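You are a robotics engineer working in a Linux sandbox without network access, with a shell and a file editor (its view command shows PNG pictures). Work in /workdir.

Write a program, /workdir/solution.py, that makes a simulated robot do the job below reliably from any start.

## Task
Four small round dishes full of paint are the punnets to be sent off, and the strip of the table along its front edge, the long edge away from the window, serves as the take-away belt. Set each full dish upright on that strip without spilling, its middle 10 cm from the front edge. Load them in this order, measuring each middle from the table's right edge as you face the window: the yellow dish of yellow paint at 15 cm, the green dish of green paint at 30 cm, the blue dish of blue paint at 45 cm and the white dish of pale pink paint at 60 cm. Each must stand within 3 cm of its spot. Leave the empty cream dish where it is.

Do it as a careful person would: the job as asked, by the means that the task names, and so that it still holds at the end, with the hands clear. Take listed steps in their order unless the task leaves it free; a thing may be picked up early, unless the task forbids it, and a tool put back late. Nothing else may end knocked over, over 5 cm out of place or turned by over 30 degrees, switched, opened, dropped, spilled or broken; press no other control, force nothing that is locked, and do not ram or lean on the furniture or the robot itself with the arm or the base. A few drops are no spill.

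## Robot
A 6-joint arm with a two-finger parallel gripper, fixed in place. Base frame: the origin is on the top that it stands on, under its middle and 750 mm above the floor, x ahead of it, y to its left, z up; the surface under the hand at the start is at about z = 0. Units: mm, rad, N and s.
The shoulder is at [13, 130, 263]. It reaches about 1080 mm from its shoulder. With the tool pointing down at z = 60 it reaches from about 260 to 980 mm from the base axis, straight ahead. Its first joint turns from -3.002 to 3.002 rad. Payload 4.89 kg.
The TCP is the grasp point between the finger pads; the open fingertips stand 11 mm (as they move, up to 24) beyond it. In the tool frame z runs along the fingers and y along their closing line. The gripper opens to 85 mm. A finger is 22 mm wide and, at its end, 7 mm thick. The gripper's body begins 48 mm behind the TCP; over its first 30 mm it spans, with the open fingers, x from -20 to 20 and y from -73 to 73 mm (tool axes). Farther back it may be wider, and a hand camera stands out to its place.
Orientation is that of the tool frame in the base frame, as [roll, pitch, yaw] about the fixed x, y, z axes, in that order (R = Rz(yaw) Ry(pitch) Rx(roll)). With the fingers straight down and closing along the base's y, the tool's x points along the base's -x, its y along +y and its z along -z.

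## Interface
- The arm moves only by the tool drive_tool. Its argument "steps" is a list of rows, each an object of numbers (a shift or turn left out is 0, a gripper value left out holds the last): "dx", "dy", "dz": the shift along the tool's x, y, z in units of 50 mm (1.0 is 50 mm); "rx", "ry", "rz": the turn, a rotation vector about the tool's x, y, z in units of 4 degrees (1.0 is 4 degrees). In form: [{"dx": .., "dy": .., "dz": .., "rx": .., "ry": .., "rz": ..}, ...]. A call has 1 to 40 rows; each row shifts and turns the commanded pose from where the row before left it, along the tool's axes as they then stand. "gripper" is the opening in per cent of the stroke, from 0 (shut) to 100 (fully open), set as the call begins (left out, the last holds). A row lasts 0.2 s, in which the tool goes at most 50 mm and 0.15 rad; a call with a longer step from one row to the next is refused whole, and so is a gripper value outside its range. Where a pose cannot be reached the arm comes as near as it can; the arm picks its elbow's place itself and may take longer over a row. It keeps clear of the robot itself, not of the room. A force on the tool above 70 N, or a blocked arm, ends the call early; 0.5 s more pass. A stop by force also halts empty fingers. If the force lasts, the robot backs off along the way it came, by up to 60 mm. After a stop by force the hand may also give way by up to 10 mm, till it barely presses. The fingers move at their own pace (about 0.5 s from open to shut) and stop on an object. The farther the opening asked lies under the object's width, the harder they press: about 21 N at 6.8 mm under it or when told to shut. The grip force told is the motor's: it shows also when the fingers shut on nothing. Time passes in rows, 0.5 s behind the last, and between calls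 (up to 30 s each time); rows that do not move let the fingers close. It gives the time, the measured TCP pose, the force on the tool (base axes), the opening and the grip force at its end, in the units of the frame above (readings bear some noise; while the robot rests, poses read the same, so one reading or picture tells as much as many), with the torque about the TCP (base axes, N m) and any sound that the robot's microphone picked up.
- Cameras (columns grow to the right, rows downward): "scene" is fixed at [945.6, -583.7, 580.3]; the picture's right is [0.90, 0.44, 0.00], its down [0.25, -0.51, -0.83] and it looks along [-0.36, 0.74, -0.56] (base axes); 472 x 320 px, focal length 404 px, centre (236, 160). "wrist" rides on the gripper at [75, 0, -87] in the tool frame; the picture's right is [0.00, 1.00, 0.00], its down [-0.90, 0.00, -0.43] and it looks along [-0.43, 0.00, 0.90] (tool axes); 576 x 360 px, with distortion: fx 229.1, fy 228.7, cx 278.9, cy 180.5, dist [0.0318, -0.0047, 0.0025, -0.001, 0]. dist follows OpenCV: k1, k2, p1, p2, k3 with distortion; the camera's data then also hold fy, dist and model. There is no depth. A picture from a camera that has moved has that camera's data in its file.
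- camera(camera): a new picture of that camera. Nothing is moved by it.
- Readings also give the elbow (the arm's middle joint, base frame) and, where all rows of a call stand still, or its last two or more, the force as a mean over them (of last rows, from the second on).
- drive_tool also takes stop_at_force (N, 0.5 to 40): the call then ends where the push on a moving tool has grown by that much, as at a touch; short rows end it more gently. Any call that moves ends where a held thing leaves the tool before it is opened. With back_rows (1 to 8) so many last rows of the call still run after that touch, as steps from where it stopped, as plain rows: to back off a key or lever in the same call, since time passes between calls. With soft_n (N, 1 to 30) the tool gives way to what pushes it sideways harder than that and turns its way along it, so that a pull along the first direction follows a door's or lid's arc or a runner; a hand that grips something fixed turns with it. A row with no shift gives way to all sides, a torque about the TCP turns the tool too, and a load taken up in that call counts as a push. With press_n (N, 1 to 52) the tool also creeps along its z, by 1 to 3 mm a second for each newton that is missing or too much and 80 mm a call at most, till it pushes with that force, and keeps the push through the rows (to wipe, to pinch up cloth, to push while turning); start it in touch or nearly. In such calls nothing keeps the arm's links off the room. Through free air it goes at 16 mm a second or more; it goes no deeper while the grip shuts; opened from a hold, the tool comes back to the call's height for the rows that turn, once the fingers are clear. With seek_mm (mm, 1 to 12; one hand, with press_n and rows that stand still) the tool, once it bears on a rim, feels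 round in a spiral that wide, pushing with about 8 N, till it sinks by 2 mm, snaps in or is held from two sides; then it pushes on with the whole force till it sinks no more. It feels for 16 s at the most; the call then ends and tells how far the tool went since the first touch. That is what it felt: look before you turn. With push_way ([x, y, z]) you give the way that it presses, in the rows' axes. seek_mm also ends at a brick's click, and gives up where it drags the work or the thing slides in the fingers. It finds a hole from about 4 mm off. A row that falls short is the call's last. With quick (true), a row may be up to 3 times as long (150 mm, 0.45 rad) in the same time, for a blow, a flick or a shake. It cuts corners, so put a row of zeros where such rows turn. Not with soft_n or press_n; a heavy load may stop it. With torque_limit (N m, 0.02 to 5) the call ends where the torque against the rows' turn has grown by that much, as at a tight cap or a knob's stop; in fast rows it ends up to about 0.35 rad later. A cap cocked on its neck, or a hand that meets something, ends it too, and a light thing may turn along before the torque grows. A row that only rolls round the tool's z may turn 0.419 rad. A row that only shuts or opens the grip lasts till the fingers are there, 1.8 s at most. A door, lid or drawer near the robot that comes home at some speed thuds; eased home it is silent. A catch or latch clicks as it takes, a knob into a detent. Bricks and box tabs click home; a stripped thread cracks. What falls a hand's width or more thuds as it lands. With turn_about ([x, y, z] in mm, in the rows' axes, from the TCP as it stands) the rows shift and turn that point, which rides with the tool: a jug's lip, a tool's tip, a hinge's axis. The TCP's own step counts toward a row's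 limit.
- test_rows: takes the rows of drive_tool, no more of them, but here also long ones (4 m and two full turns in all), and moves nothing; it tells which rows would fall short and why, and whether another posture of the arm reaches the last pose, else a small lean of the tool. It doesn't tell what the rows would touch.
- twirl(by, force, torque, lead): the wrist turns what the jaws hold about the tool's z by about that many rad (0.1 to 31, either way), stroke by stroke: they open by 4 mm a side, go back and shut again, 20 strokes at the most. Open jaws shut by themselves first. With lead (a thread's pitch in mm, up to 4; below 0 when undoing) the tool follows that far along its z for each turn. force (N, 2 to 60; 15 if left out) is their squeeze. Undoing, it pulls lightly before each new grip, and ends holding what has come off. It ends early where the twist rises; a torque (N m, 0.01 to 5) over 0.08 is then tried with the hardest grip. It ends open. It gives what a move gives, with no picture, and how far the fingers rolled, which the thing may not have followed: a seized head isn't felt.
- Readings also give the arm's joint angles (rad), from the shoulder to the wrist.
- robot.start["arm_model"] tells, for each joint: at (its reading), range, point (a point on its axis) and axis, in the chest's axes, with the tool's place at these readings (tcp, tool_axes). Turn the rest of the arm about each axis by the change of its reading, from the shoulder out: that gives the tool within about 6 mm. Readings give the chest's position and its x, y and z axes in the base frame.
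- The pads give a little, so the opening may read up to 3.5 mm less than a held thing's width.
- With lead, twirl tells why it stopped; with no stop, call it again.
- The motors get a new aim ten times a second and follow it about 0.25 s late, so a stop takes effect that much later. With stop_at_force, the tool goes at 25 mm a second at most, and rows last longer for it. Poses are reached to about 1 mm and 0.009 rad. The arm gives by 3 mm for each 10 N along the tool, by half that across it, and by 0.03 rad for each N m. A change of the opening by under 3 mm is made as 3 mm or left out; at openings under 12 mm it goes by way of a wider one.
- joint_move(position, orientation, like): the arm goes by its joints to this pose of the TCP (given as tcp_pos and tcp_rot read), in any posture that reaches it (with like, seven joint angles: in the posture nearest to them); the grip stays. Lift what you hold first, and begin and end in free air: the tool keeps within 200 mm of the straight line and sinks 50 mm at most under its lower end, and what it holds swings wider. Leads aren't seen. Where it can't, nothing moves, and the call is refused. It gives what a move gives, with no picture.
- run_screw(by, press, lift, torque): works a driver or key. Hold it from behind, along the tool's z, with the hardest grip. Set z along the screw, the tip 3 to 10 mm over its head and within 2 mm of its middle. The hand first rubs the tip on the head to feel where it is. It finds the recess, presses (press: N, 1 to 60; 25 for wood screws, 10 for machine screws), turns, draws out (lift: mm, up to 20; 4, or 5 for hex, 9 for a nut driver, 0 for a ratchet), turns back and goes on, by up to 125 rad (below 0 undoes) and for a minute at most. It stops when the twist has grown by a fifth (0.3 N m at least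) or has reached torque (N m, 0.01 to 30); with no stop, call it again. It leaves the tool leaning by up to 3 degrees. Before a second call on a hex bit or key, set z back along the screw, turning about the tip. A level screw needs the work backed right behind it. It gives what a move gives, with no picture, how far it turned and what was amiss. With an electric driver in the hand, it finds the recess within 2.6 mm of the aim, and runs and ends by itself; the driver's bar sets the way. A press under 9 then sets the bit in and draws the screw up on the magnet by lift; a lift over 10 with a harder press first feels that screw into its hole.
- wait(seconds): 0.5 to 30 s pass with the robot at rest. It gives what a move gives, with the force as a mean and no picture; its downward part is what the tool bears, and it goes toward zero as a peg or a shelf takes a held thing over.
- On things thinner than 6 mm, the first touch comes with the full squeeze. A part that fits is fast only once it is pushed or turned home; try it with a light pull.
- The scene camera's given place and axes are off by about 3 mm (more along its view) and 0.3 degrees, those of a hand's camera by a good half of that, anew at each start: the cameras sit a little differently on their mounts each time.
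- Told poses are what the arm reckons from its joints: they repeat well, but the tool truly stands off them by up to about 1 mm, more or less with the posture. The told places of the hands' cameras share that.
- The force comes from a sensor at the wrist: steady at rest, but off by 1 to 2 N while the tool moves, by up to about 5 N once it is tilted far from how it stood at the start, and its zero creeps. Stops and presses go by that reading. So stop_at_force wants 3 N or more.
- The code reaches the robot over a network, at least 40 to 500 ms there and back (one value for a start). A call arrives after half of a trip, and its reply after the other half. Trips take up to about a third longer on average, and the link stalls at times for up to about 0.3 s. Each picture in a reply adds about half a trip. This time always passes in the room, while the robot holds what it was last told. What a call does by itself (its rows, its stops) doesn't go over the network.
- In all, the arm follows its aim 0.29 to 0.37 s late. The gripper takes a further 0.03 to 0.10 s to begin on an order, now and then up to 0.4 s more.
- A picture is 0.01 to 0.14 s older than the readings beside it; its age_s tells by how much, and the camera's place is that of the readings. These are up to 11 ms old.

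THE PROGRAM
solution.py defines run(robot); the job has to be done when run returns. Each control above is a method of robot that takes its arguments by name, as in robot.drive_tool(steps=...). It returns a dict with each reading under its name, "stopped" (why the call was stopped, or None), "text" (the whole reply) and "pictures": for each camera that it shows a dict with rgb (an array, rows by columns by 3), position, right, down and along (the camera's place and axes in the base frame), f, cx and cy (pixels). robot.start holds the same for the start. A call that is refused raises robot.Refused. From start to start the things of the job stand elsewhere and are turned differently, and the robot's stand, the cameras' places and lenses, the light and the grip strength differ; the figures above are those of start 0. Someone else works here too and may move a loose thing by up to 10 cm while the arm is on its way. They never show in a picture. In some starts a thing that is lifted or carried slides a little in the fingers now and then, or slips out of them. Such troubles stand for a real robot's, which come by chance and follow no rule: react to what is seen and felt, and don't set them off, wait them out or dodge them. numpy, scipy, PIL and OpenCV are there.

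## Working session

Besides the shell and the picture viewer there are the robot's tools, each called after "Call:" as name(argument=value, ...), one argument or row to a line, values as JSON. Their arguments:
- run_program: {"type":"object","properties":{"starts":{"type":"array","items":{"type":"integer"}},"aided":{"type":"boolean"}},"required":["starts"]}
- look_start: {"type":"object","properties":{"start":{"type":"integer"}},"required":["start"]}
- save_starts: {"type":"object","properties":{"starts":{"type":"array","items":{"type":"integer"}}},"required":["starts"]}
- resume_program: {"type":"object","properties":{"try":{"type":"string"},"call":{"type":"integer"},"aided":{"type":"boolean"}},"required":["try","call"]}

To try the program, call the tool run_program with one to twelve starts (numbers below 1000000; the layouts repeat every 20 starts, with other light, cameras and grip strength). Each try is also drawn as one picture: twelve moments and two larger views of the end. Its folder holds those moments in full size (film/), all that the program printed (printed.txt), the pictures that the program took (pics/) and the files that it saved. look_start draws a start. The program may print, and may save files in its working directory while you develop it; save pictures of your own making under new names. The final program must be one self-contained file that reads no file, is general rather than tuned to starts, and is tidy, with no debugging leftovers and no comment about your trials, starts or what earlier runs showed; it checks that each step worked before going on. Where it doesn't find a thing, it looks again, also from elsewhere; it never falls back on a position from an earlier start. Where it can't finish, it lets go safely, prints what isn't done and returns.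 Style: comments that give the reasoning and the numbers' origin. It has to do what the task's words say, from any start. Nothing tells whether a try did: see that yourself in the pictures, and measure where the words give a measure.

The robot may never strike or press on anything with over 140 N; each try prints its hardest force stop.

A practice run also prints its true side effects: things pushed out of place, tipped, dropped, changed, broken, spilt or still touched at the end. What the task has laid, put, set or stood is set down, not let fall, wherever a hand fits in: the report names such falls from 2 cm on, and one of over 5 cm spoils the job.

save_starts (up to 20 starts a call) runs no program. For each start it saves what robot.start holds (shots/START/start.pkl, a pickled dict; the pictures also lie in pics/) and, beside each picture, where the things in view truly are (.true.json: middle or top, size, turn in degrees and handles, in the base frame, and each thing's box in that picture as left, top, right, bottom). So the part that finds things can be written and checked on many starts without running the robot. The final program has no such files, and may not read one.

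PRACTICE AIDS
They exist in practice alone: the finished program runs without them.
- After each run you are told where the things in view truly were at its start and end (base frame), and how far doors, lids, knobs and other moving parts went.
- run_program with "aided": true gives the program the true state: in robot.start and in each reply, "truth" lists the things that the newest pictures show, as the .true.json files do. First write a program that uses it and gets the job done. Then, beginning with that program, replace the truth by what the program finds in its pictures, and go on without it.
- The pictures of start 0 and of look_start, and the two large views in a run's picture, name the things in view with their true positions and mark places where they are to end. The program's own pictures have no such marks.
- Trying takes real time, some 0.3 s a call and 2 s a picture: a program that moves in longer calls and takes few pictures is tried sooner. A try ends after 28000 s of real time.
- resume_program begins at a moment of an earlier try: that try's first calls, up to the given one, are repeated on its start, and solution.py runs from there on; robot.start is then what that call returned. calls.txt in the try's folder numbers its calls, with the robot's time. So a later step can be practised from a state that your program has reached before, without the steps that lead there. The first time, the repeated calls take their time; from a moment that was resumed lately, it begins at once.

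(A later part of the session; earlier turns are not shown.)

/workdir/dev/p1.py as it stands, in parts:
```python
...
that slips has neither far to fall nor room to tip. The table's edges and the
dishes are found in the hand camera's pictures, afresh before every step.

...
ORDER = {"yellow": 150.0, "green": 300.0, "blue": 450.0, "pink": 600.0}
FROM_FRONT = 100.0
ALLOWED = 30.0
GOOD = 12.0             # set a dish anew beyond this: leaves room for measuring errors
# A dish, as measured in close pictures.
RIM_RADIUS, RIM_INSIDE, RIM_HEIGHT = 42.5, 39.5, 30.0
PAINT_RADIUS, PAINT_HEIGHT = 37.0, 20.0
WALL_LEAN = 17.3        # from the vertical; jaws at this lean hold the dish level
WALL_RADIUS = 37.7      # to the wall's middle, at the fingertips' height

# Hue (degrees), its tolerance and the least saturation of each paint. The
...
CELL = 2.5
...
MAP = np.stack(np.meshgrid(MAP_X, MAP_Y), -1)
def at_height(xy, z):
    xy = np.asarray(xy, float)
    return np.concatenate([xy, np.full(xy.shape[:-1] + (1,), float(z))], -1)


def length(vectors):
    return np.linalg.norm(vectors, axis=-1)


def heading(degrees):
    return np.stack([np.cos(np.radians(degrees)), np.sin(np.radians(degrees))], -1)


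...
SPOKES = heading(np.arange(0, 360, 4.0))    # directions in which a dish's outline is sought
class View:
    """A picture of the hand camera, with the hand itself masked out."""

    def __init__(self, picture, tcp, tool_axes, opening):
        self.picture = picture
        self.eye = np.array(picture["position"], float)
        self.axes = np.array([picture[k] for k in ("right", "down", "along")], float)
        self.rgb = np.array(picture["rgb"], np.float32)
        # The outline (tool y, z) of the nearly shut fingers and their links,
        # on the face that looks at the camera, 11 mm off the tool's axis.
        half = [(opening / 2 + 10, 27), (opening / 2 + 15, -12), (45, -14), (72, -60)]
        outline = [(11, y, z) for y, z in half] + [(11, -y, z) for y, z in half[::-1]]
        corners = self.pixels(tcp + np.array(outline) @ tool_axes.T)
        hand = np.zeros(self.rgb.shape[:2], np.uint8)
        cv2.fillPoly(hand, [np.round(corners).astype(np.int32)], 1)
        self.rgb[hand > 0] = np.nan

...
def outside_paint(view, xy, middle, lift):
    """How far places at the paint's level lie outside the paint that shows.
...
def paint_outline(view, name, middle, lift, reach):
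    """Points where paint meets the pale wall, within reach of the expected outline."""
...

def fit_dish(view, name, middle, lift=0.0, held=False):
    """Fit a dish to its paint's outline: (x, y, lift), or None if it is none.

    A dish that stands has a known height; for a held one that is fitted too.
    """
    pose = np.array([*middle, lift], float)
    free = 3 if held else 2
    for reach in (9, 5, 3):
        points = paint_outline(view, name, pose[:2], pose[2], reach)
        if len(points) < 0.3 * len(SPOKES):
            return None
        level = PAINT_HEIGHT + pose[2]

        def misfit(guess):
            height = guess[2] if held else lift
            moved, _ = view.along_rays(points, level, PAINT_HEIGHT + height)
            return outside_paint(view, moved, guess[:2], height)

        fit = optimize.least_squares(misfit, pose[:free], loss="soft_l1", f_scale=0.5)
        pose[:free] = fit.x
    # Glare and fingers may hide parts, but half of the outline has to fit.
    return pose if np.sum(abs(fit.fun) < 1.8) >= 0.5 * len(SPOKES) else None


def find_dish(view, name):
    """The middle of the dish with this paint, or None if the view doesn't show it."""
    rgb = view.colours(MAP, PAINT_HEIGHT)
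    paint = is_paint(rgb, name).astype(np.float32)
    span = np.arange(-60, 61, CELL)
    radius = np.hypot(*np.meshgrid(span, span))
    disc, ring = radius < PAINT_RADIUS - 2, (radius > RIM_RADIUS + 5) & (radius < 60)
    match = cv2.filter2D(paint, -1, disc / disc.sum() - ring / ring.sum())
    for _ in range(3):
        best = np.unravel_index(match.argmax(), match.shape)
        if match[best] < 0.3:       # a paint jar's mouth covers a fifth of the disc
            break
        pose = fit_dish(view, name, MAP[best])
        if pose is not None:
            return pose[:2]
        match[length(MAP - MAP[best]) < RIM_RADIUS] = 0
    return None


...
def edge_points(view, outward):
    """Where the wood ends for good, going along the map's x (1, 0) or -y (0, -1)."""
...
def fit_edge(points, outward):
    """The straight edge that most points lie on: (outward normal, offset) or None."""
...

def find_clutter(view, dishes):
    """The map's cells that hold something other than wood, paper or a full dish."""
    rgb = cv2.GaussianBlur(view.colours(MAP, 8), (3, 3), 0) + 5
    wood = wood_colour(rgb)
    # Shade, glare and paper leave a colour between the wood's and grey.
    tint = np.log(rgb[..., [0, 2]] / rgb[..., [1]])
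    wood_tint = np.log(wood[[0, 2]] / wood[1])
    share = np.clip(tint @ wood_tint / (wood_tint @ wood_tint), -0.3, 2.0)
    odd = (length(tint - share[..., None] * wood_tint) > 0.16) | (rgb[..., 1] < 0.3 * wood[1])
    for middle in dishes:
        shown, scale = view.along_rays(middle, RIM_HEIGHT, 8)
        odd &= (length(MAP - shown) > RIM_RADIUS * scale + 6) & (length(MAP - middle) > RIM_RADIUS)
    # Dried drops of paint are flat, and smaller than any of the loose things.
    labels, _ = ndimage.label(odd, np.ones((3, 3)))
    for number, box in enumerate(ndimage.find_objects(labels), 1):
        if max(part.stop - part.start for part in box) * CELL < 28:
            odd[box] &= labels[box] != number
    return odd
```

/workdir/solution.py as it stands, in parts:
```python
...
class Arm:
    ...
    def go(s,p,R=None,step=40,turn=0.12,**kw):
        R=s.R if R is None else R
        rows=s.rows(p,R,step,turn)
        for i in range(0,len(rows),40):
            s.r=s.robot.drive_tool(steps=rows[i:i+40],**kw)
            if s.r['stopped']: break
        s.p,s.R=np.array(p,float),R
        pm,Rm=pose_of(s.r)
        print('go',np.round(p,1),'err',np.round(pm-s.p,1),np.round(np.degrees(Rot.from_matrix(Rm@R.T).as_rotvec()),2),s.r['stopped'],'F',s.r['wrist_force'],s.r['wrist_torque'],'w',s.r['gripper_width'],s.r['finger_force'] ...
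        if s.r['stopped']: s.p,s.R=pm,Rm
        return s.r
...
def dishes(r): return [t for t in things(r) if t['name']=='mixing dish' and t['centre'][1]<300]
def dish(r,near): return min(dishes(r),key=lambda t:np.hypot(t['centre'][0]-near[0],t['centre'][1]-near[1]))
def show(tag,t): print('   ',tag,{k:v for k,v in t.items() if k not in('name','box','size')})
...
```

```bash
cd /workdir; python3 - <<'E'
s=open('dev/p1.py').read()
s=s.replace("RIM_RADIUS, RIM_INSIDE, RIM_HEIGHT = 42.5, 39.5, 30.0","RIM_RADIUS, RIM_INSIDE, RIM_HEIGHT = 42.5, 39.2, 30.0")
s=s.replace("PAINT_RADIUS, PAINT_HEIGHT = 37.0, 20.0","PAINT_RADIUS, PAINT_HEIGHT = 37.1, 22.0     # where the paint's edge climbs the wall")
s=s.replace("WALL_RADIUS = 37.7      # to the wall's middle, at the fingertips' height\n",'''
# The pinch.
TIP_LENGTH = 24.0       # the shut fingertips stand this far beyond the TCP
TIP_HEIGHT = 22.0       # the inner tip is 1 mm higher still: clear of the paint
TIP_RADIUS = 37.7       # from the dish's middle to its wall's middle at that height
OPEN = 19               # per cent: 16 mm, which leaves 5 mm on each side of the wall
PINCHED = (2.0, 8.5)    # the opening on the curved wall reads 4 to 6 mm
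HOVER = 30.0            # back from the pinch for a close look: the tips clear a paint jar
TRAVEL_HEIGHT = 130.0   # of the TCP: the tips clear the 92 mm glass
# With 9 mm under its foot, a dish that sags in the fingers meets the table at
# 8 degrees; the paint reaches the rim at about 12.
LIFT = 9.0
# In mm/s. Paint in a dish this size sloshes at about 18 rad/s, so even a dead
# stop from the carrying speed raises a wave of only half the 8 mm to the rim.
CARRY_SPEED, NEAR_SPEED, FREE_SPEED = 50.0, 25.0, 200.0

# Poses (TCP; yaw, lean, nod) from which the hand camera overlooks the table.
# The first shows all of the work area. The others show parts of it from other
# angles, for what the lamp's glare or the fingers hide. In each the camera is
# over the table, where the edges it sees are those of the top itself.
OUTLOOKS = [((680, -50, 400), (-90, 0, 12)), ((860, -50, 300), (-90, 15, 12)),
            ((520, -40, 320), (-90, 0, 12)), ((720, 90, 380), (-90, 0, 20)),
            ((640, -20, 330), (0, 0, 0))]
''')
s=s.replace('''    def __init__(self, picture, tcp, tool_axes, opening):
        self.picture = picture
        self.eye = np.array(picture["position"], float)
''','''    def __init__(self, picture, tcp, tool_axes, opening, mount_error):
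        self.picture = picture
        self.eye = picture["position"] + tool_axes @ mount_error
''')
a=s.index('def fit_dish'); b=s.index('def find_dish')
s=s[:a]+'''def fit_dish(view, name, middle, lift=0.0):
    """Refine a dish's middle on its paint's outline; None if that is no dish's."""
    for reach in (9, 5, 3):
        points = paint_outline(view, name, middle, lift, reach)
        if len(points) < 0.3 * len(SPOKES):
            return None
        fit = optimize.least_squares(lambda guess: outside_paint(view, points, guess, lift),
                                     middle, loss="soft_l1", f_scale=0.5)
        middle = fit.x
    # Glare and fingers may hide parts, but nearly half of the outline has to fit.
    return middle if np.sum(abs(fit.fun) < 2) >= 0.45 * len(SPOKES) else None


'''+s[b:]
s=s.replace('''        pose = fit_dish(view, name, MAP[best])
        if pose is not None:
            return pose[:2]
''','''        middle = fit_dish(view, name, MAP[best])
        if middle is not None:
            return middle
''')
s=s.replace('''def find_clutter(view, dishes):
    """The map's cells that hold something other than wood, paper or a full dish."""''','''def find_free(view, dishes):
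    """The map's cells that are seen to hold only wood, paper or one of these dishes."""''')
s=s.replace('''            odd[box] &= labels[box] != number
    return odd
''','''            odd[box] &= labels[box] != number
    return np.isfinite(rgb[..., 0]) & ~odd
''')
open('dev/p1.py','w').write(s)
E
cat > dev/p2.py <<'E'


# ---------------------------------------------------------------- moving

# The hand's attitude is (yaw, lean, nod): turns from fingers-down about the
# vertical, across the jaws and about the jaws' closing line.
FINGERS_DOWN = Rotation.from_euler("y", 180, degrees=True)


def rotation_of(attitude):
    return Rotation.from_euler("ZXY", attitude, degrees=True) * FINGERS_DOWN


def pinch_pose(middle, side, lift=0.0, back=0.0):
    """The pose that pinches a dish's wall in direction side from its middle.

    Of the two ways round, the hand takes the one with its yaw in -150..30:
    that is far from the wrist's stops, and the camera doesn't face the window,
    whose reflection would cover the paint.
    """
    yaw = (side + 240) % 180 - 150
    lean = WALL_LEAN if round(yaw - side) % 360 == 90 else -WALL_LEAN
    attitude = np.array([yaw, lean, 0.0])
    tip = at_height(middle + TIP_RADIUS * heading(side), TIP_HEIGHT + lift)
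    return tip - (TIP_LENGTH + back) * rotation_of(attitude).apply([0, 0, 1]), attitude


def rows_through(poses):
    """The rows of drive_tool that lead from the first pose through the others."""
    rows = []
    for (start, start_attitude), (end, end_attitude) in zip(poses, poses[1:]):
        into_tool = rotation_of(start_attitude).inv()
        shift = into_tool.apply(np.subtract(end, start)) / 50
        turn = (into_tool * rotation_of(end_attitude)).as_rotvec(degrees=True) / 4
        rows.append(dict(zip(("dx", "dy", "dz", "rx", "ry", "rz"), map(float, [*shift, *turn]))))
    return rows


class Arm:
    """Moves to poses in the base frame, and the latest readings."""

    def __init__(self, robot):
        self.robot = robot
        self.mount_error = np.zeros(3)      # the camera's true less its told place, tool axes
        self.read(robot.start)

    def read(self, reply):
        self.tcp = np.array(reply["tcp_pos"], float)
        self.rotation = Rotation.from_euler("xyz", reply["tcp_rot"])
        self.attitude = (self.rotation * FINGERS_DOWN.inv()).as_euler("ZXY", degrees=True)
        self.opening = reply["gripper_width"]
        self.stopped = reply["stopped"]

    def look(self):
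        picture = self.robot.camera(camera="wrist")["pictures"]["wrist"]
        return View(picture, self.tcp, self.rotation.as_matrix(), self.opening, self.mount_error)

    def grip(self, per_cent):
        # Still rows give the fingers time, also when they are slow to begin.
        self.read(self.robot.drive_tool(steps=[{"dx": 0.0}] * 4, gripper=per_cent))

    def holds_wall(self):
        return PINCHED[0] < self.opening < PINCHED[1]

    def move(self, tcp, attitude, speed, **options):
        """Go straight, easing in and out, at this top speed; say if it got there.

        The way is reckoned from the measured pose, so that errors don't add up.
        """
        shift, turn = np.subtract(tcp, self.tcp), np.subtract(attitude, self.attitude)
        # A row lasts 0.2 s and may turn 8.6 degrees; easing takes pi / 2 times as long.
        count = int(np.ceil(np.pi / 2 * max(length(shift) / (0.2 * speed), length(turn) / 7, 1)))
        shares = (1 - np.cos(np.linspace(0, np.pi, count + 1))) / 2
        rows = rows_through([(self.tcp + s * shift, self.attitude + s * turn) for s in shares])
        for first in range(0, count, 40):
            self.read(self.robot.drive_tool(steps=rows[first:first + 40], **options))
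            if self.stopped:
                return False
        return length(self.tcp - tcp) < 4 and length(self.attitude - attitude) < 2

    def way_to(self, tcp, attitude):
        """Poses that lead the empty hand to a pose: up, across and down."""
        way = []
        if self.tcp[2] < TRAVEL_HEIGHT - 5:
            way.append((at_height(self.tcp[:2], TRAVEL_HEIGHT), self.attitude))
        if tcp[2] < TRAVEL_HEIGHT:
            way.append((at_height(tcp[:2], TRAVEL_HEIGHT), attitude))
        return way + [(tcp, attitude)]

    def travel(self, tcp, attitude):
        for pose in self.way_to(tcp, attitude):
            there = self.move(*pose, FREE_SPEED)
            if self.stopped:
                raise GiveUp("the hand was stopped on its way: " + self.stopped)
        return there

    def can_follow(self, poses):
        rows = rows_through([(self.tcp, self.attitude)] + poses)
        return "fall short" not in self.robot.test_rows(steps=rows)["text"]

    def withdraw(self):
        """Draw the fingers back along themselves, which is along a pinched wall."""
        self.move(self.tcp - self.rotation.apply([0, 0, HOVER]), self.attitude, 2 * NEAR_SPEED)


# ---------------------------------------------------------------- planning

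class Room:
    """The room that one dish has on the table, and its cheapest ways through it."""

    def __init__(self, start, others, free, edges):
        self.start, self.others, self.edges = start, np.array(others), edges
        # Beyond the edges there is nothing to bump into.
        self.to_clutter = CELL * ndimage.distance_transform_edt(free | (self.inside(MAP) < 15))
        self.nodes = MAP[::2, ::2]
        cost = self.cost(self.nodes).ravel()
        number = np.arange(cost.size).reshape(self.nodes.shape[:2])
        self.nodes = self.nodes.reshape(-1, 2)
        pairs = [(number[:, :-1], number[:, 1:]), (number[:-1], number[1:]),
                 (number[:-1, :-1], number[1:, 1:]), (number[:-1, 1:], number[1:, :-1])]
        a, b = (np.concatenate([pair[k].ravel() for pair in pairs]) for k in (0, 1))
        weight = length(self.nodes[a] - self.nodes[b]) * (cost[a] + cost[b]) / 2
        usable = np.isfinite(weight)
        graph = sparse.csr_matrix((weight[usable], (a[usable], b[usable])), (cost.size,) * 2)
        self.total, self.previous = dijkstra(graph, directed=False, return_predecessors=True,
                                             indices=self.node_at(start))

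    def node_at(self, place):
        return length(self.nodes - place).argmin()

    def inside(self, places):
        """The distance from the nearer of the table's front and right edges."""
        return np.min([offset - places @ normal for normal, offset in self.edges], 0)

    def from_rims(self, places):
        return length(places[..., None, :] - self.others).min(-1) - RIM_RADIUS

    def from_clutter(self, places):
        cells = (places - MAP[0, 0]) / CELL
        return ndimage.map_coordinates(self.to_clutter, [cells[..., 1], cells[..., 0]],
                                       order=1, mode="nearest")

    def cost(self, places):
        """The cost of a millimetre of way; it rises where a gap is under 25 mm."""
        # A dish that already stands closer than these limits may still move off.
        gap = self.from_rims(places) - RIM_RADIUS
        least_gap = min(8.0, self.from_rims(self.start) - RIM_RADIUS - 4)
        least_inside = min(RIM_RADIUS + 10, self.inside(self.start) - 4)
        barred = (gap < least_gap) | (self.inside(places) < least_inside)
        # Clutter bars nothing, as it may be a mere stain, but is avoided at a high price.
        gaps = np.array([gap, self.from_clutter(places) - RIM_RADIUS])
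        return np.where(barred, np.inf, 1 + (((25 - gaps).clip(0) / 5) ** 2).sum(0))

    def line_cost(self, a, b):
        count = 2 + int(length(b - a) / CELL)
        return self.cost(np.linspace(a, b, count)).mean() * length(b - a)

    def route_to(self, goal):
        """The corners of the way to a goal, the start included; None if it is barred."""
        chain = [self.node_at(goal)]
        if np.isinf(self.total[chain[0]]):
            return None
        while self.previous[chain[-1]] >= 0:
            chain.append(self.previous[chain[-1]])
        total = self.total[chain[::-1]]
        places = self.nodes[chain[::-1]]
        if len(places) == 1:
            return [self.start, goal]
        places[0], places[-1] = self.start, goal
        # Straighten the grid's zigzag wherever that costs hardly more.
        corners = [0]
        while corners[-1] < len(places) - 1:
            a = corners[-1]
            corners.append(next(
                b for b in range(len(places) - 1, a, -1)
                if b == a + 1 or self.line_cost(places[a], places[b]) < 1.05 * (total[b] - total[a]) + 5))
        return list(places[corners])

    def lay_by(self, keep_free):
        """The nearest roomy place that is clear of the given ones, or None."""
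        apart = length(self.nodes[:, None] - np.array(keep_free)).min(1)
        good = (apart > 2 * RIM_RADIUS + 25) & (self.cost(self.nodes) < 2)
        # On the arm's side of the start and behind it, it is surely in reach.
        good &= length(self.nodes) < max(length(self.start), 900)
        total = np.where(good, self.total, np.inf)
        return self.nodes[total.argmin()] if np.isfinite(total.min()) else None

    def sides(self, route, failed):
        """The sides from which to pinch the dish for this route, best first."""
        ends = np.array([route[0], route[-1]])
        way = np.concatenate([np.linspace(a, b, 12) for a, b in zip(route, route[1:])])
        costs = {}
        for side in range(0, 360, 15):
            # At the rim's height the open outer finger reaches 60 mm from the
            # dish's middle, the shut one 52 mm; it is 22 mm wide.
            across = np.array([-11, 0, 11])[:, None, None] * heading(side + 90)
            at_ends = ends + 60 * heading(side) + across
            on_way = way + 52 * heading(side) + across
            gap = min(self.from_rims(at_ends).min(), self.from_rims(on_way).min() + 5)
            if gap < 3:
                continue
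            gaps = np.array([gap, self.from_clutter(on_way).min() - 8])
            # The leaning wrist stands 120 mm out on that side. The arm is at
            # ease with it 650 mm from the base, midway between folded and stretched.
            strain = abs(length(ends + 120 * heading(side)) - 650).max()
            costs[side] = ((((20 - gaps).clip(0) / 5) ** 2).sum() + (strain / 150) ** 2
                           + sum(3 * max(0, heading(side) @ heading(f)) ** 4 for f in failed))
        return sorted(costs, key=costs.get)


# ---------------------------------------------------------------- the job

class GiveUp(Exception):
    """The job can't be finished; the text says why."""


class Job:
    def __init__(self, robot):
        self.arm = Arm(robot)
        self.dishes = {}        # name: middle, as last seen
        self.free = None        # the map's cells that were last seen free
        self.edges = []         # front, right: (outward normal, offset)
        self.spots = {}
        self.loaded = set()     # the dishes that have been set on their spots
        self.failed_sides = {name: [] for name in ORDER}

    def outlooks(self):
        for tcp, attitude in OUTLOOKS:
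            self.arm.travel(np.array(tcp, float), np.array(attitude, float))
            yield self.arm.look()

    def survey(self):
        """Find all four dishes anew, and the free table round them."""
        self.dishes, views = {}, []
        for view in self.outlooks():
            views.append(view)
            for name in ORDER:
                if name not in self.dishes and (middle := find_dish(view, name)) is not None:
                    self.dishes[name] = middle
            if len(self.dishes) == len(ORDER):
                self.free = np.any([find_free(v, self.dishes.values()) for v in views], 0)
                return
        raise GiveUp("not found: " + ", ".join(n for n in ORDER if n not in self.dishes))

    def calibrate(self):
        """Measure how far the camera sits off its told place, which may be several mm.

        That error turns with the hand and a dish doesn't, so views of one dish
        from four sides give both. If they disagree, the dish has been moved.
        """
        for _ in range(4):
            self.survey()
            name = min(ORDER, key=lambda n: abs(length(self.dishes[n]) - 700))
            terms, seen = [], []
            for side in (270, 90, 0, 180):
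                pose = pinch_pose(self.dishes[name], side, back=2 * HOVER)
                if not self.arm.can_follow([pose]):
                    continue
                self.arm.travel(*pose)
                view = self.arm.look()
                middle = find_dish(view, name)
                if middle is not None:
                    axes = self.arm.rotation.as_matrix()
                    slope = (middle - view.eye[:2]) / (PAINT_HEIGHT - view.eye[2])
                    terms.append(np.hstack([np.eye(2), np.outer(slope, axes[2]) - axes[:2]]))
                    seen.append(middle)
            if len(seen) >= 3:
                # The last three equations keep the error small where views say little.
                terms = np.vstack(terms + [0.15 * np.eye(5)[2:]])
                seen = np.concatenate(seen + [np.zeros(3)])
                answer = np.linalg.lstsq(terms, seen, rcond=None)[0]
                if abs(terms @ answer - seen)[:-3].max() < 2.5:
                    self.arm.mount_error = answer[2:]
                    return
        raise GiveUp("the hand camera's views of a dish don't agree")

    def measure_table(self):
        """Find the front and right edges, in two views at least, and so the spots.

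        The window is on the robot's left (+y), so the front edge faces -y and
        the right edge +x.
        """
        outwards = [np.array([0.0, -1.0]), np.array([1.0, 0.0])]
        points = [np.zeros((0, 2)), np.zeros((0, 2))]
        for count, view in enumerate(self.outlooks(), 1):
            points = [np.vstack([p, edge_points(view, o)]) for p, o in zip(points, outwards)]
            self.edges = [fit_edge(p, o) for p, o in zip(points, outwards)]
            if count < 2 or None in self.edges:
                continue
            normals, offsets = map(np.array, zip(*self.edges))
            square = abs(normals[0] @ normals[1]) < 0.05
            if square and all((normals @ middle < offsets).all() for middle in self.dishes.values()):
                self.spots = {name: np.linalg.solve(normals, offsets - [FROM_FRONT, from_right])
                              for name, from_right in ORDER.items()}
                return
        raise GiveUp("the table's front and right edges were not found")

    def room_for(self, name):
        others = [middle for other, middle in self.dishes.items() if other != name]
        return Room(self.dishes[name], others, self.free, self.edges)

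    def plan(self, name, room, goal):
        """A route and a side to pinch from that the arm can manage, or None."""
        route = None if goal is None else room.route_to(goal)
        if route is None:
            return None
        for side in room.sides(route, self.failed_sides[name]):
            poses = (self.arm.way_to(*pinch_pose(route[0], side, back=HOVER))
                     + [pinch_pose(corner, side) for corner in route]
                     + [pinch_pose(goal, side, back=HOVER)])
            if self.arm.can_follow(poses):
                return route, side
        return None

    def others_moved(self, view, name):
        """Whether a dish close by is no longer where the route took it to be."""
        for other, known in self.dishes.items():
            if other != name and (middle := find_dish(view, other)) is not None:
                # Farther off, the low camera sees them too aslant to tell.
                if length(middle - view.eye[:2]) < 220 and length(middle - known) > 15:
                    return True
        return False

    def take(self, name, side):
        """Pinch a dish where it stands. Gives its middle, or None with the hand clear."""
        arm = self.arm
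        if not arm.travel(*pinch_pose(self.dishes[name], side, back=HOVER)):
            return None
        view = arm.look()
        middle = find_dish(view, name)
        # A survey is good to about 8 mm; more than that calls for a new plan.
        if middle is None or length(middle - self.dishes[name]) > 12 or self.others_moved(view, name):
            return None
        arm.move(*pinch_pose(middle, side, back=HOVER / 2), NEAR_SPEED)
        if arm.move(*pinch_pose(middle, side), NEAR_SPEED, stop_at_force=4):
            # The tips have only a millimetre to spare over the paint.
            if abs(arm.tcp[2] - pinch_pose(middle, side)[0][2]) > 0.6:
                arm.move(*pinch_pose(middle, side), NEAR_SPEED)
            straddled = fit_dish(arm.look(), name, middle)
            if straddled is not None and length(straddled - middle) < 4:
                arm.grip(0)
                if arm.holds_wall():
                    return middle
                arm.grip(OPEN)
        arm.withdraw()
        return None

    def hang(self, view, name, middle):
        """How far the carried dish appears off its place in the hand; None if it is gone.

        The camera looks aslant, so a dish that sinks appears shifted too.
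        """
        seen = fit_dish(view, name, middle, LIFT) if self.arm.holds_wall() else None
        return None if seen is None else seen - middle

    def carry(self, name, route, side):
        """Lift the pinched dish and carry it, checking on it every 80 mm at most."""
        arm = self.arm
        stops = [route[0]]
        for a, b in zip(route, route[1:]):
            stops.extend(np.linspace(a, b, 2 + int(length(b - a) / 80))[1:])
        first = None
        for stop in stops:
            tcp, attitude = pinch_pose(stop, side, LIFT)
            if not arm.move(tcp, attitude, NEAR_SPEED / 2 if first is None else CARRY_SPEED):
                return False
            view = arm.look()
            hang = self.hang(view, name, stop + (arm.tcp - tcp)[:2])
            if hang is None:
                return False
            first = hang if first is None else first
            # Left on the table it would appear 6 mm off; held fast, its picture
            # keeps within a millimetre.
            if length(first) > 4.5 or length(hang - first) > 2 or self.others_moved(view, name):
                return False
        return True

    def set_down(self):
        """Lower what the hand holds onto the table, let go and draw back."""
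        arm = self.arm
        if arm.holds_wall():
            # Down to where it was taken; one that has slid meets the table sooner.
            height = pinch_pose(np.zeros(2), 0)[0][2] - 0.5
            arm.move(at_height(arm.tcp[:2], height), arm.attitude, 6.0, stop_at_force=3)
            arm.grip(OPEN)
        # Fingers that have lost the dish stay shut until they are clear of it.
        arm.withdraw()
        if arm.opening < PINCHED[1]:
            arm.grip(OPEN)

    def shift(self, name, route, side):
        """Move a dish along a route; say whether it was set down at the end of it."""
        middle = self.take(name, side)
        if middle is None:
            self.failed_sides[name].append(side)
            print(f"The {name} dish was not taken; looking again.")
            return False
        arrived = self.carry(name, [middle] + route[1:], side)
        self.set_down()
        if not arrived:
            print(f"The {name} dish slid, or its way changed; looking again.")
        return arrived

    def clear_way(self, name):
        """Move aside a waiting dish, the nearest to this one's spot or way first."""
        way = np.linspace(self.dishes[name], self.spots[name], 20)
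        waiting = [other for other in self.to_do() if other != name]
        for other in sorted(waiting, key=lambda n: length(way - self.dishes[n]).min()
                            + length(way[-1] - self.dishes[n])):
            room = self.room_for(other)
            plan = self.plan(other, room, room.lay_by([*way, *self.spots.values()]))
            if plan is not None and length(plan[0][-1] - plan[0][0]) > 10:
                print(f"Moving the {other} dish out of the {name} one's way.")
                self.shift(other, *plan)
                return
        raise GiveUp(f"no safe way for the {name} dish")

    def to_do(self, within=GOOD):
        return [name for name in ORDER if name not in self.loaded or name not in self.dishes
                or length(self.dishes[name] - self.spots[name]) > within]

    def do(self):
        self.arm.grip(OPEN)
        self.calibrate()
        self.measure_table()
        # Every turn begins with a survey, which checks the last one's result,
        # notices what someone has moved and leaves the hand high above the table.
        for _ in range(8 * len(ORDER)):
            self.survey()
            if not self.to_do():
                return
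            name = self.to_do()[0]
            plan = self.plan(name, self.room_for(name), self.spots[name])
            if plan is None:
                self.clear_way(name)
            elif self.shift(name, *plan):
                self.loaded.add(name)
        raise GiveUp("too many attempts")

    def let_go(self):
        """Leave nothing in the fingers and the hand clear of the table."""
        if self.arm.opening < PINCHED[1]:
            self.set_down()
        if self.arm.tcp[2] < TRAVEL_HEIGHT:
            self.arm.move(at_height(self.arm.tcp[:2], TRAVEL_HEIGHT), self.arm.attitude, 2 * NEAR_SPEED)


def run(robot):
    job = Job(robot)
    try:
        job.do()
    except (GiveUp, robot.Refused) as reason:
        job.let_go()
        print(f"Stopped: {reason}. Not done: {', '.join(job.to_do(ALLOWED - 8)) or 'nothing'}.")
        return
    print("All four dishes stand on the strip, off their spots by "
          + ", ".join(f"{length(job.dishes[n] - job.spots[n]):.0f} mm ({n})" for n in ORDER) + ".")
E
cat > dev/hook.py <<'E'


# ---- practice instrumentation (not part of the final program)
import pickle
np.set_printoptions(precision=1, suppress=True, linewidth=200)
_log = open('log.txt', 'w')
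def _p(*a): print(*a, file=_log, flush=True)
def _wrap(cls, name, show):
    f = getattr(cls, name)
    def g(self, *a, **k):
        r = f(self, *a, **k); show(self, a, r); return r
    setattr(cls, name, g)
_n = [0]
def _look(self):
    r = self.robot.camera(camera="wrist"); picture = r["pictures"]["wrist"]
    args = (picture, self.tcp, self.rotation.as_matrix(), self.opening, self.mount_error)
    pickle.dump((args, r.get('truth')), open(f'v{_n[0]:03d}.pkl', 'wb'))
    tr = [(t['centre'], t['tilt']) for t in r.get('truth') or [] if t['name'] == 'mixing dish' and length(np.array(t['centre'][:2]) - self.tcp[:2]) < 90]
    _p('   look', _n[0], self.tcp, 'w', self.opening, tr); _n[0] += 1
    return View(*args)
Arm.look = _look
_read = Arm.read
def _rd(self, reply):
    _read(self, reply); self.reply = reply
    if reply['stopped'] or 'out of reach' in reply['text'] or 'sound' in reply['text'] or 'heard' in reply['text']: _p('   !!', reply['t'], reply['tcp_pos'], reply['wrist_force'], reply['gripper_width'], [l for l in reply['text'].split('\n') if any(k in l for k in ('stop', 'reach', 'sound', 'heard'))])
Arm.read = _rd
_wrap(Job, 'survey', lambda s, a, r: _p('survey', s.arm.reply['t'], s.dishes))
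_wrap(Job, 'calibrate', lambda s, a, r: _p('calib', s.arm.mount_error))
_wrap(Job, 'measure_table', lambda s, a, r: _p('spots', s.spots))
_wrap(Job, 'plan', lambda s, a, r: _p('plan', a[0], r and (np.array(r[0]).round().tolist(), r[1])))
_wrap(Job, 'take', lambda s, a, r: _p('take', a, r, s.arm.tcp, s.arm.opening, s.arm.reply['wrist_force']))
_wrap(Job, 'hang', lambda s, a, r: _p('   hang', r, s.arm.reply['wrist_force']))
_wrap(Job, 'carry', lambda s, a, r: _p('carry', r))
E
cat dev/p1.py dev/p2.py dev/hook.py > solution.py; python3 -c "import solution"; rm -f log.txt
```

```text
(no output)
```

Call:
run_program(
  starts=[0,18],
  aided=true,
)

```text
start 0: the program ran to its end; ended at 254 s after 172 calls; force stops 0; side effects: none; picture: runs/005_start0/film.png
truly, at the start (base frame, mm): mixing dish middle [640.0, 40.0, 15.0], turned 0.0 degrees; painting table top [400.0, 250.0, 0.0], turned 0.0 degrees; mixing dish middle [960.0, 50.0, 15.0], turned 0.0 degrees; mixing dish middle [800.0, 50.0, 15.0], turned 0.0 degrees; mixing dish middle [507.0, 76.0, 15.0], turned 9.0 degrees; jar cap middle [394.0, 222.0, 33.0], turned -122.0 degrees; paint jar middle [394.0, 222.0, 18.0], turned -122.0 degrees; jar cap middle [376.0, 169.0, 33.0], turned 35.0 degrees; letter worksheet middle [391.0, 237.0, 0.0], its own corners [[243.0, 132.0, 0.0], [540.0, 132.0, 0.0], [540.0, 342.0, 0.0], [243.0, 342.0, 0.0]], 100% lying open; paint jar middle [376.0, 169.0, 18.0], turned 35.0 degrees; paint jar middle [313.0, 289.0, 18.0], turned 0.0 degrees; paint jar middle [314.0, 253.0, 18.0], turned 0.0 degrees; rinsing glass middle [615.0, 400.0, 46.0], turned 0.0 degrees; paint jar middle [315.0, 220.0, 18.0], turned 0.0 degrees; round brush middle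 [613.0, 201.0, 10.0], turned 90.0 degrees; paint jar middle [316.0, 187.0, 18.0], turned 0.0 degrees
truly, at the end (base frame, mm): mixing dish middle [968.0, -58.0, 15.0], turned -2.0 degrees; painting table top [400.0, 250.0, 0.0], turned 0.0 degrees; mixing dish middle [817.0, -60.0, 15.0], turned -1.0 degrees; mixing dish middle [667.0, -59.0, 15.0], turned 4.0 degrees; mixing dish middle [517.0, -61.0, 15.0], turned 10.0 degrees
The yellow dish slid, or its way changed; looking again.
The blue dish slid, or its way changed; looking again.
The blue dish slid, or its way changed; looking again.
All four dishes stand on the strip, off their spots by 4 mm (yellow), 2 mm (green), 2 mm (blue), 2 mm (pink).

start 18: the program ran to its end; ended at 292 s after 153 calls; force stops 0; side effects: none; picture: runs/005_start18/film.png
truly, at the start (base frame, mm): mixing dish middle [619.0, 46.0, 15.0], turned -169.0 degrees; mixing dish middle [910.0, 50.0, 15.0], turned 0.0 degrees; mixing dish middle [810.0, 62.0, 15.0], turned -89.0 degrees; mixing dish middle [503.0, 23.0, 15.0], turned -101.0 degrees; jar cap middle [326.0, 169.0, 33.0], turned 35.0 degrees; paint jar middle [326.0, 169.0, 18.0], turned 35.0 degrees
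truly, at the end (base frame, mm): mixing dish middle [918.0, -59.0, 15.0], turned -168.0 degrees; mixing dish middle [768.0, -60.0, 15.0], turned -1.0 degrees; mixing dish middle [618.0, -59.0, 15.0], turned -88.0 degrees; mixing dish middle [468.0, -60.0, 15.0], turned -102.0 degrees
The yellow dish slid, or its way changed; looking again.
All four dishes stand on the strip, off their spots by 3 mm (yellow), 1 mm (green), 2 mm (blue), 1 mm (pink).
```

```bash
cd /workdir; sed 's/array//g' runs/005_start0/log.txt | cut -c1-200; echo; sed 's/array//g' runs/005_start18/log.txt | cut -c1-200 | grep -E "plan|calib|spots|carry|hang|!!"
```

```text
   look 0 [680.4 -50.5 400.5] w 16.7 []
survey 6.9 {'yellow': ([638.8,  41.9]), 'green': ([957.1,  50.4]), 'blue': ([797.7,  50.4]), 'pink': ([505.4,  76.7])}
   look 1 [638.9 -20.6 102.7] w 16.7 [([640.0, 40.0, 15.0], 0)]
   look 2 [639.  104.3 102.2] w 16.7 [([640.0, 40.0, 15.0], 0)]
   look 3 [701.2  41.7 102.1] w 16.7 [([640.0, 40.0, 15.0], 0)]
   look 4 [576.3  42.  101.7] w 16.7 [([640.0, 40.0, 15.0], 0), ([507.0, 76.0, 15.0], 0)]
calib [-0.1  0.5 -0. ]
   look 5 [679.1 -50.9 399.9] w 16.7 []
   look 6 [859.8 -49.1 298.8] w 16.7 []
spots {'yellow': ([967.1, -59.6]), 'green': ([817.1, -59.8]), 'blue': ([667.1, -60. ]), 'pink': ([517.1, -60.3])}
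   look 7 [679.6 -49.1 399.7] w 16.7 []
survey 40.7 {'yellow': ([639.2,  41.7]), 'green': ([957.2,  50.3]), 'blue': ([797.8,  50.2]), 'pink': ([505.8,  76.4])}
plan yellow ([[639.0, 42.0], [755.0, -55.0], [960.0, -60.0], [967.0, -60.0]], 180)
   look 8 [585.7  42.   73.4] w 16.7 [([640.0, 40.0, 15.0], 0), ([507.0, 76.0, 15.0], 0)]
   look 9 [594.2  39.7  45.2] w 16.7 [([640.0, 40.0, 15.0], 0)]
take ('yellow', 180) [638.6  39.8] [594.2  39.8  45.3] 5.3 [0.4, 0.3, 0.7]
   look 10 [593.7  39.8  53.1] w 5.3 [([639.0, 39.0, 23.0], 1)]
   hang [-1.7 -0.4] [1.1, 0.3, -2.0]
   look 11 [652.5  -7.4  54.2] w 5.3 [([698.0, -7.0, 24.0], 1)]
   hang [-1.9 -1.4] [0.7, 0.4, -1.6]
   look 12 [709.5 -55.   54.3] w 5.3 [([754.0, -55.0, 25.0], 1)]
   hang [-2.1 -1.5] [1.0, 0.5, -1.4]
   look 13 [779.1 -57.   53.7] w 5.3 [([824.0, -57.0, 24.0], 1)]
   hang [-2.5 -1.1] [0.3, -0.1, -1.3]
   look 14 [846.  -57.9  53.1] w 5.3 [([891.0, -58.0, 23.0], 1)]
   hang [-2.4 -1. ] [0.8, 0.7, -1.4]
   look 15 [915.7 -59.6  54.1] w 5.3 [([960.0, -60.0, 21.0], 1)]
   hang [-5.8  0.6] [0.8, 0.2, -1.2]
carry False
   !! 72.7 [915.6, -60.0, 47.4] [0.8, 0.0, 0.7] 5.3 ["stopped in row 11: the force on the tool changed by as much as was asked; the commanded pose now lies on the row's line, as far along as the tool 
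   look 16 [680.2 -51.8 400.1] w 16.0 []
survey 81.0 {'yellow': ([958.1, -57.7]), 'green': ([957.8,  50.5]), 'blue': ([798.1,  50.6]), 'pink': ([506. ,  76.6])}
plan yellow ([[958.0, -58.0], [967.0, -60.0]], 180)
   look 17 [904.4 -58.   73.6] w 16.0 [([961.0, -60.0, 15.0], 0)]
   look 18 [914.  -60.9  45.8] w 16.0 [([961.0, -60.0, 15.0], 0)]
take ('yellow', 180) [959.3 -60. ] [914.  -60.8  45.9] 5.3 [0.8, 1.2, 0.8]
   look 19 [915.1 -60.1  53.6] w 5.3 [([961.0, -60.0, 24.0], 2)]
   hang [-1.6 -0.9] [-0.3, 1.0, -2.0]
   look 20 [921.8 -59.1  53.4] w 5.3 [([967.0, -58.0, 24.0], 2)]
   hang [-2.  -0.1] [0.6, 0.5, -1.6]
carry True
   look 21 [678.5 -48.9 398.5] w 16.0 []
survey 108.5 {'yellow': ([965.3, -56.2]), 'green': ([957.5,  50.7]), 'blue': ([797.8,  50.6]), 'pink': ([505.9,  76.7])}
plan green ([[958.0, 51.0], [910.0, 40.0], [850.0, -45.0], [817.0, -60.0]], 195)
   look 22 [905.4  37.5  73.2] w 16.0 [([960.0, 50.0, 15.0], 0)]
   look 23 [915.6  37.8  44.5] w 16.0 [([960.0, 50.0, 15.0], 0)]
take ('green', 195) [958.8  49.9] [915.6  37.8  44.8] 4.6 [0.6, 0.0, 0.8]
   look 24 [915.1  38.   53.9] w 4.6 [([958.0, 49.0, 25.0], 2)]
   hang [-0.4 -0.8] [0.5, 0.2, -1.4]
   look 25 [866.6  28.4  53.8] w 4.6 [([910.0, 40.0, 25.0], 1), ([800.0, 50.0, 15.0], 0)]
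   hang [-0.3 -0.7] [1.3, 0.1, -1.0]
   look 26 [836.9 -13.7  53.7] w 4.6 [([880.0, -3.0, 24.0], 1), ([800.0, 50.0, 15.0], 0)]
   hang [-1.1 -0.9] [0.6, 1.0, -1.3]
   look 27 [806.9 -57.1  53.9] w 4.6 [([850.0, -46.0, 25.0], 1)]
   hang [-0.8 -0.6] [1.1, 0.2, -1.2]
   look 28 [774.  -71.8  53.9] w 4.6 [([817.0, -61.0, 25.0], 1)]
   hang [-1.  -0.9] [0.8, 0.5, -1.5]
carry True
   look 29 [679.9 -50.2 400.4] w 16.0 []
survey 143.6 {'yellow': ([964.9, -57.4]), 'green': ([815.3, -60. ]), 'blue': ([797.9,  50. ]), 'pink': ([505.7,  76.3])}
plan blue ([[798.0, 50.0], [745.0, 25.0], [667.0, -60.0]], 225)
   look 30 [759.7  12.   73.9] w 16.0 [([800.0, 50.0, 15.0], 0)]
   look 31 [766.7  18.5  44.9] w 16.0 [([800.0, 50.0, 15.0], 0)]
take ('blue', 225) [798.6  49.7] [766.6  18.2  45.1] 4.9 [0.5, -0.1, 0.9]
   look 32 [766.8  17.7  53.8] w 4.9 [([799.0, 48.0, 24.0], 1)]
   hang [-0.5 -1.2] [1.0, 0.2, -1.1]
   !! 158.3 [723.6, -1.3, 54.0] [0.4, 0.2, 0.3] 0.0 ['stopped in row 8: the held thing left the tool; the commanded pose is now the measured one']
carry False
   look 33 [680.  -50.7 400. ] w 16.0 []
survey 166.1 {'yellow': ([965.2, -56.8]), 'green': ([815.3, -59.5]), 'blue': ([782.8,  40.9]), 'pink': ([505.9,  76.7])}
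plan blue ([[783.0, 41.0], [750.0, 30.0], [667.0, -60.0]], 225)
   look 34 [745.3   3.4  73.5] w 16.0 [([785.0, 41.0, 15.0], 0)]
   look 35 [751.6   7.8  45.2] w 16.0 [([785.0, 41.0, 15.0], 0)]
take ('blue', 225) [783.3  40. ] [751.6   7.7  45.4] 4.9 [-0.1, -0.5, 0.3]
   look 36 [751.2   8.7  53.8] w 4.9 [([783.0, 40.0, 24.0], 2)]
   hang [-0.8 -0.8] [1.3, -0.2, -1.3]
   look 37 [718.6  -1.5  53.4] w 4.6 [([751.0, 29.0, 21.0], 1)]
   hang None [1.0, 0.2, -0.7]
carry False
   !! 183.9 [718.8, -1.7, 47.1] [0.3, -0.5, 0.7] 4.6 ["stopped in row 12: the force on the tool changed by as much as was asked; the commanded pose now lies on the row's line, as far along as the tool
   look 38 [679.2 -49.8 400.4] w 16.0 []
survey 191.9 {'yellow': ([965.4, -56.2]), 'green': ([815.3, -59.6]), 'blue': ([749.6,  29.4]), 'pink': ([505.7,  76.6])}
plan blue ([[750.0, 29.0], [667.0, -60.0]], 240)
   look 39 [723.7 -16.6  73.9] w 16.0 [([751.0, 29.0, 15.0], 0)]
   look 40 [727.4 -10.5  45.3] w 16.0 [([751.0, 29.0, 15.0], 0)]
take ('blue', 240) [749.9  28.3] [727.3 -10.6  45.4] 5.3 [-0.8, -0.3, 0.8]
   look 41 [727.9  -9.9  53.1] w 5.3 [([750.0, 29.0, 23.0], 2)]
   hang [-2.2 -1.3] [0.1, -1.0, -1.1]
   look 42 [686.1 -55.4  53.7] w 5.3 [([708.0, -16.0, 24.0], 2)]
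   hang [-2.  -0.2] [0.1, 0.5, -1.1]
   look 43 [644.7 -97.9  53.8] w 5.3 [([667.0, -59.0, 24.0], 2)]
   hang [-2.  -0.5] [1.2, -0.5, -1.3]
carry True
   !! 214.4 [644.8, -98.9, 45.5] [0.3, -0.5, 0.7] 5.3 ["stopped in row 13: the force on the tool changed by as much as was asked; the commanded pose now lies on the row's line, as far along as the too
   look 44 [680.1 -49.7 399.9] w 16.0 [([667.0, -59.0, 15.0], 0)]
survey 223.0 {'yellow': ([965.1, -55.9]), 'green': ([815.3, -59.4]), 'blue': ([666. , -58.7]), 'pink': ([505.9,  76.7])}
plan pink ([[506.0, 77.0], [517.0, -60.0]], 15)
   look 45 [558.1  91.4  73.3] w 16.0 [([507.0, 76.0, 15.0], 0)]
   look 46 [550.1  87.3  45.1] w 16.0 [([507.0, 76.0, 15.0], 0)]
take ('pink', 15) [506.5  75.9] [550.2  87.3  45.1] 5.3 [-1.6, 0.9, 0.8]
   look 47 [549.9  87.1  53.8] w 5.3 [([507.0, 75.0, 24.0], 1)]
   hang [-0.2 -0.7] [-1.2, 0.8, -0.9]
   look 48 [554.8  20.   54.4] w 5.3 [([512.0, 8.0, 25.0], 1)]
   hang [-0.4 -0.8] [-1.6, 1.1, -1.6]
   look 49 [559.9 -48.7  53.7] w 5.3 [([517.0, -61.0, 24.0], 0)]
   hang [-0.   0.1] [-1.3, 0.8, -0.7]
carry True
   look 50 [680.4 -51.3 399.3] w 16.0 [([667.0, -59.0, 15.0], 0)]
survey 253.7 {'yellow': ([964.5, -57. ]), 'green': ([815.1, -59.3]), 'blue': ([665.7, -58.6]), 'pink': ([515.2, -60.1])}

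calib [ 0.1 -0.4  1.7]
spots {'yellow': ([918.1, -59.3]), 'green': ([768.1, -59.5]), 'blue': ([618. , -59.8]), 'pink': ([468. , -60.1])}
plan yellow ([[619.0, 48.0], [790.0, -50.0], [918.0, -59.0]], 165)
   hang [0.8 0.5] [0.9, -0.5, -0.1]
   hang [1.1 0.4] [0.8, -0.5, -0.1]
   hang [1.8 0.3] [0.9, -0.8, 0.0]
   hang [1.1 0.7] [1.2, -0.3, 0.3]
   hang [-0.4  0.5] [1.3, -0.8, -0.3]
   hang [-4.  -0.9] [0.6, -0.5, -0.9]
carry False
plan yellow ([[917.0, -57.0], [918.0, -59.0]], 180)
   hang [-1.9  0.3] [0.7, -0.3, -0.6]
   hang [-1.6  0.2] [0.9, -0.4, -0.6]
carry True
plan green ([[908.0, 51.0], [915.0, 55.0], [915.0, 110.0], [860.0, 160.0], [820.0, 165.0], [765.0, 165.0], [715.0, 125.0], [700.0, 75.0], [705.0, 5.0], [768.0, -60.0]], 225)
   hang [ 0.  -0.7] [0.2, 0.0, 0.2]
   hang [-0.5 -0.4] [-0.2, 0.5, 0.3]
   hang [ 0.9 -0. ] [0.8, 0.6, -0.7]
   hang [-0.6 -0.2] [0.3, 1.0, 0.0]
   hang [ 0. -1.] [0.6, 0.3, 0.4]
   hang [ 0.1 -0.5] [0.6, 0.5, 0.5]
   hang [ 0.2 -0.4] [0.4, 0.3, 0.7]
   hang [ 0.3 -0.7] [-0.1, 0.7, -0.3]
   hang [-0.3 -0.7] [0.5, 0.1, 0.7]
   hang [-0.6 -0.7] [-0.4, 0.9, 0.5]
   hang [ 0.4 -0.8] [0.3, 1.1, -0.5]
carry True
   !! 196.1 [736.6, -91.4, 45.6] [0.3, 0.3, 1.9] 4.8 ["stopped in row 13: the force on the tool changed by as much as was asked; the commanded pose now lies on the row's line, as far along as the tool
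plan blue ([[808.0, 62.0], [705.0, 35.0], [618.0, -60.0]], 225)
   hang [-0.5  0.4] [0.1, 0.3, 0.1]
   hang [0.3 0.9] [0.2, 0.7, 0.3]
   hang [0.3 1. ] [-0.4, -0.3, 0.2]
   hang [0.5 0.8] [0.2, 0.9, -0.2]
   hang [-0.3  0.5] [0.2, 1.3, -0.4]
carry True
plan pink ([[503.0, 24.0], [468.0, -60.0]], 0)
   hang [0.4 0.9] [-1.2, -0.8, -2.9]
   hang [-0.3  1.5] [-0.5, -0.6, -2.6]
   hang [-0.3  1. ] [-0.6, -1.0, -2.6]
carry True
```

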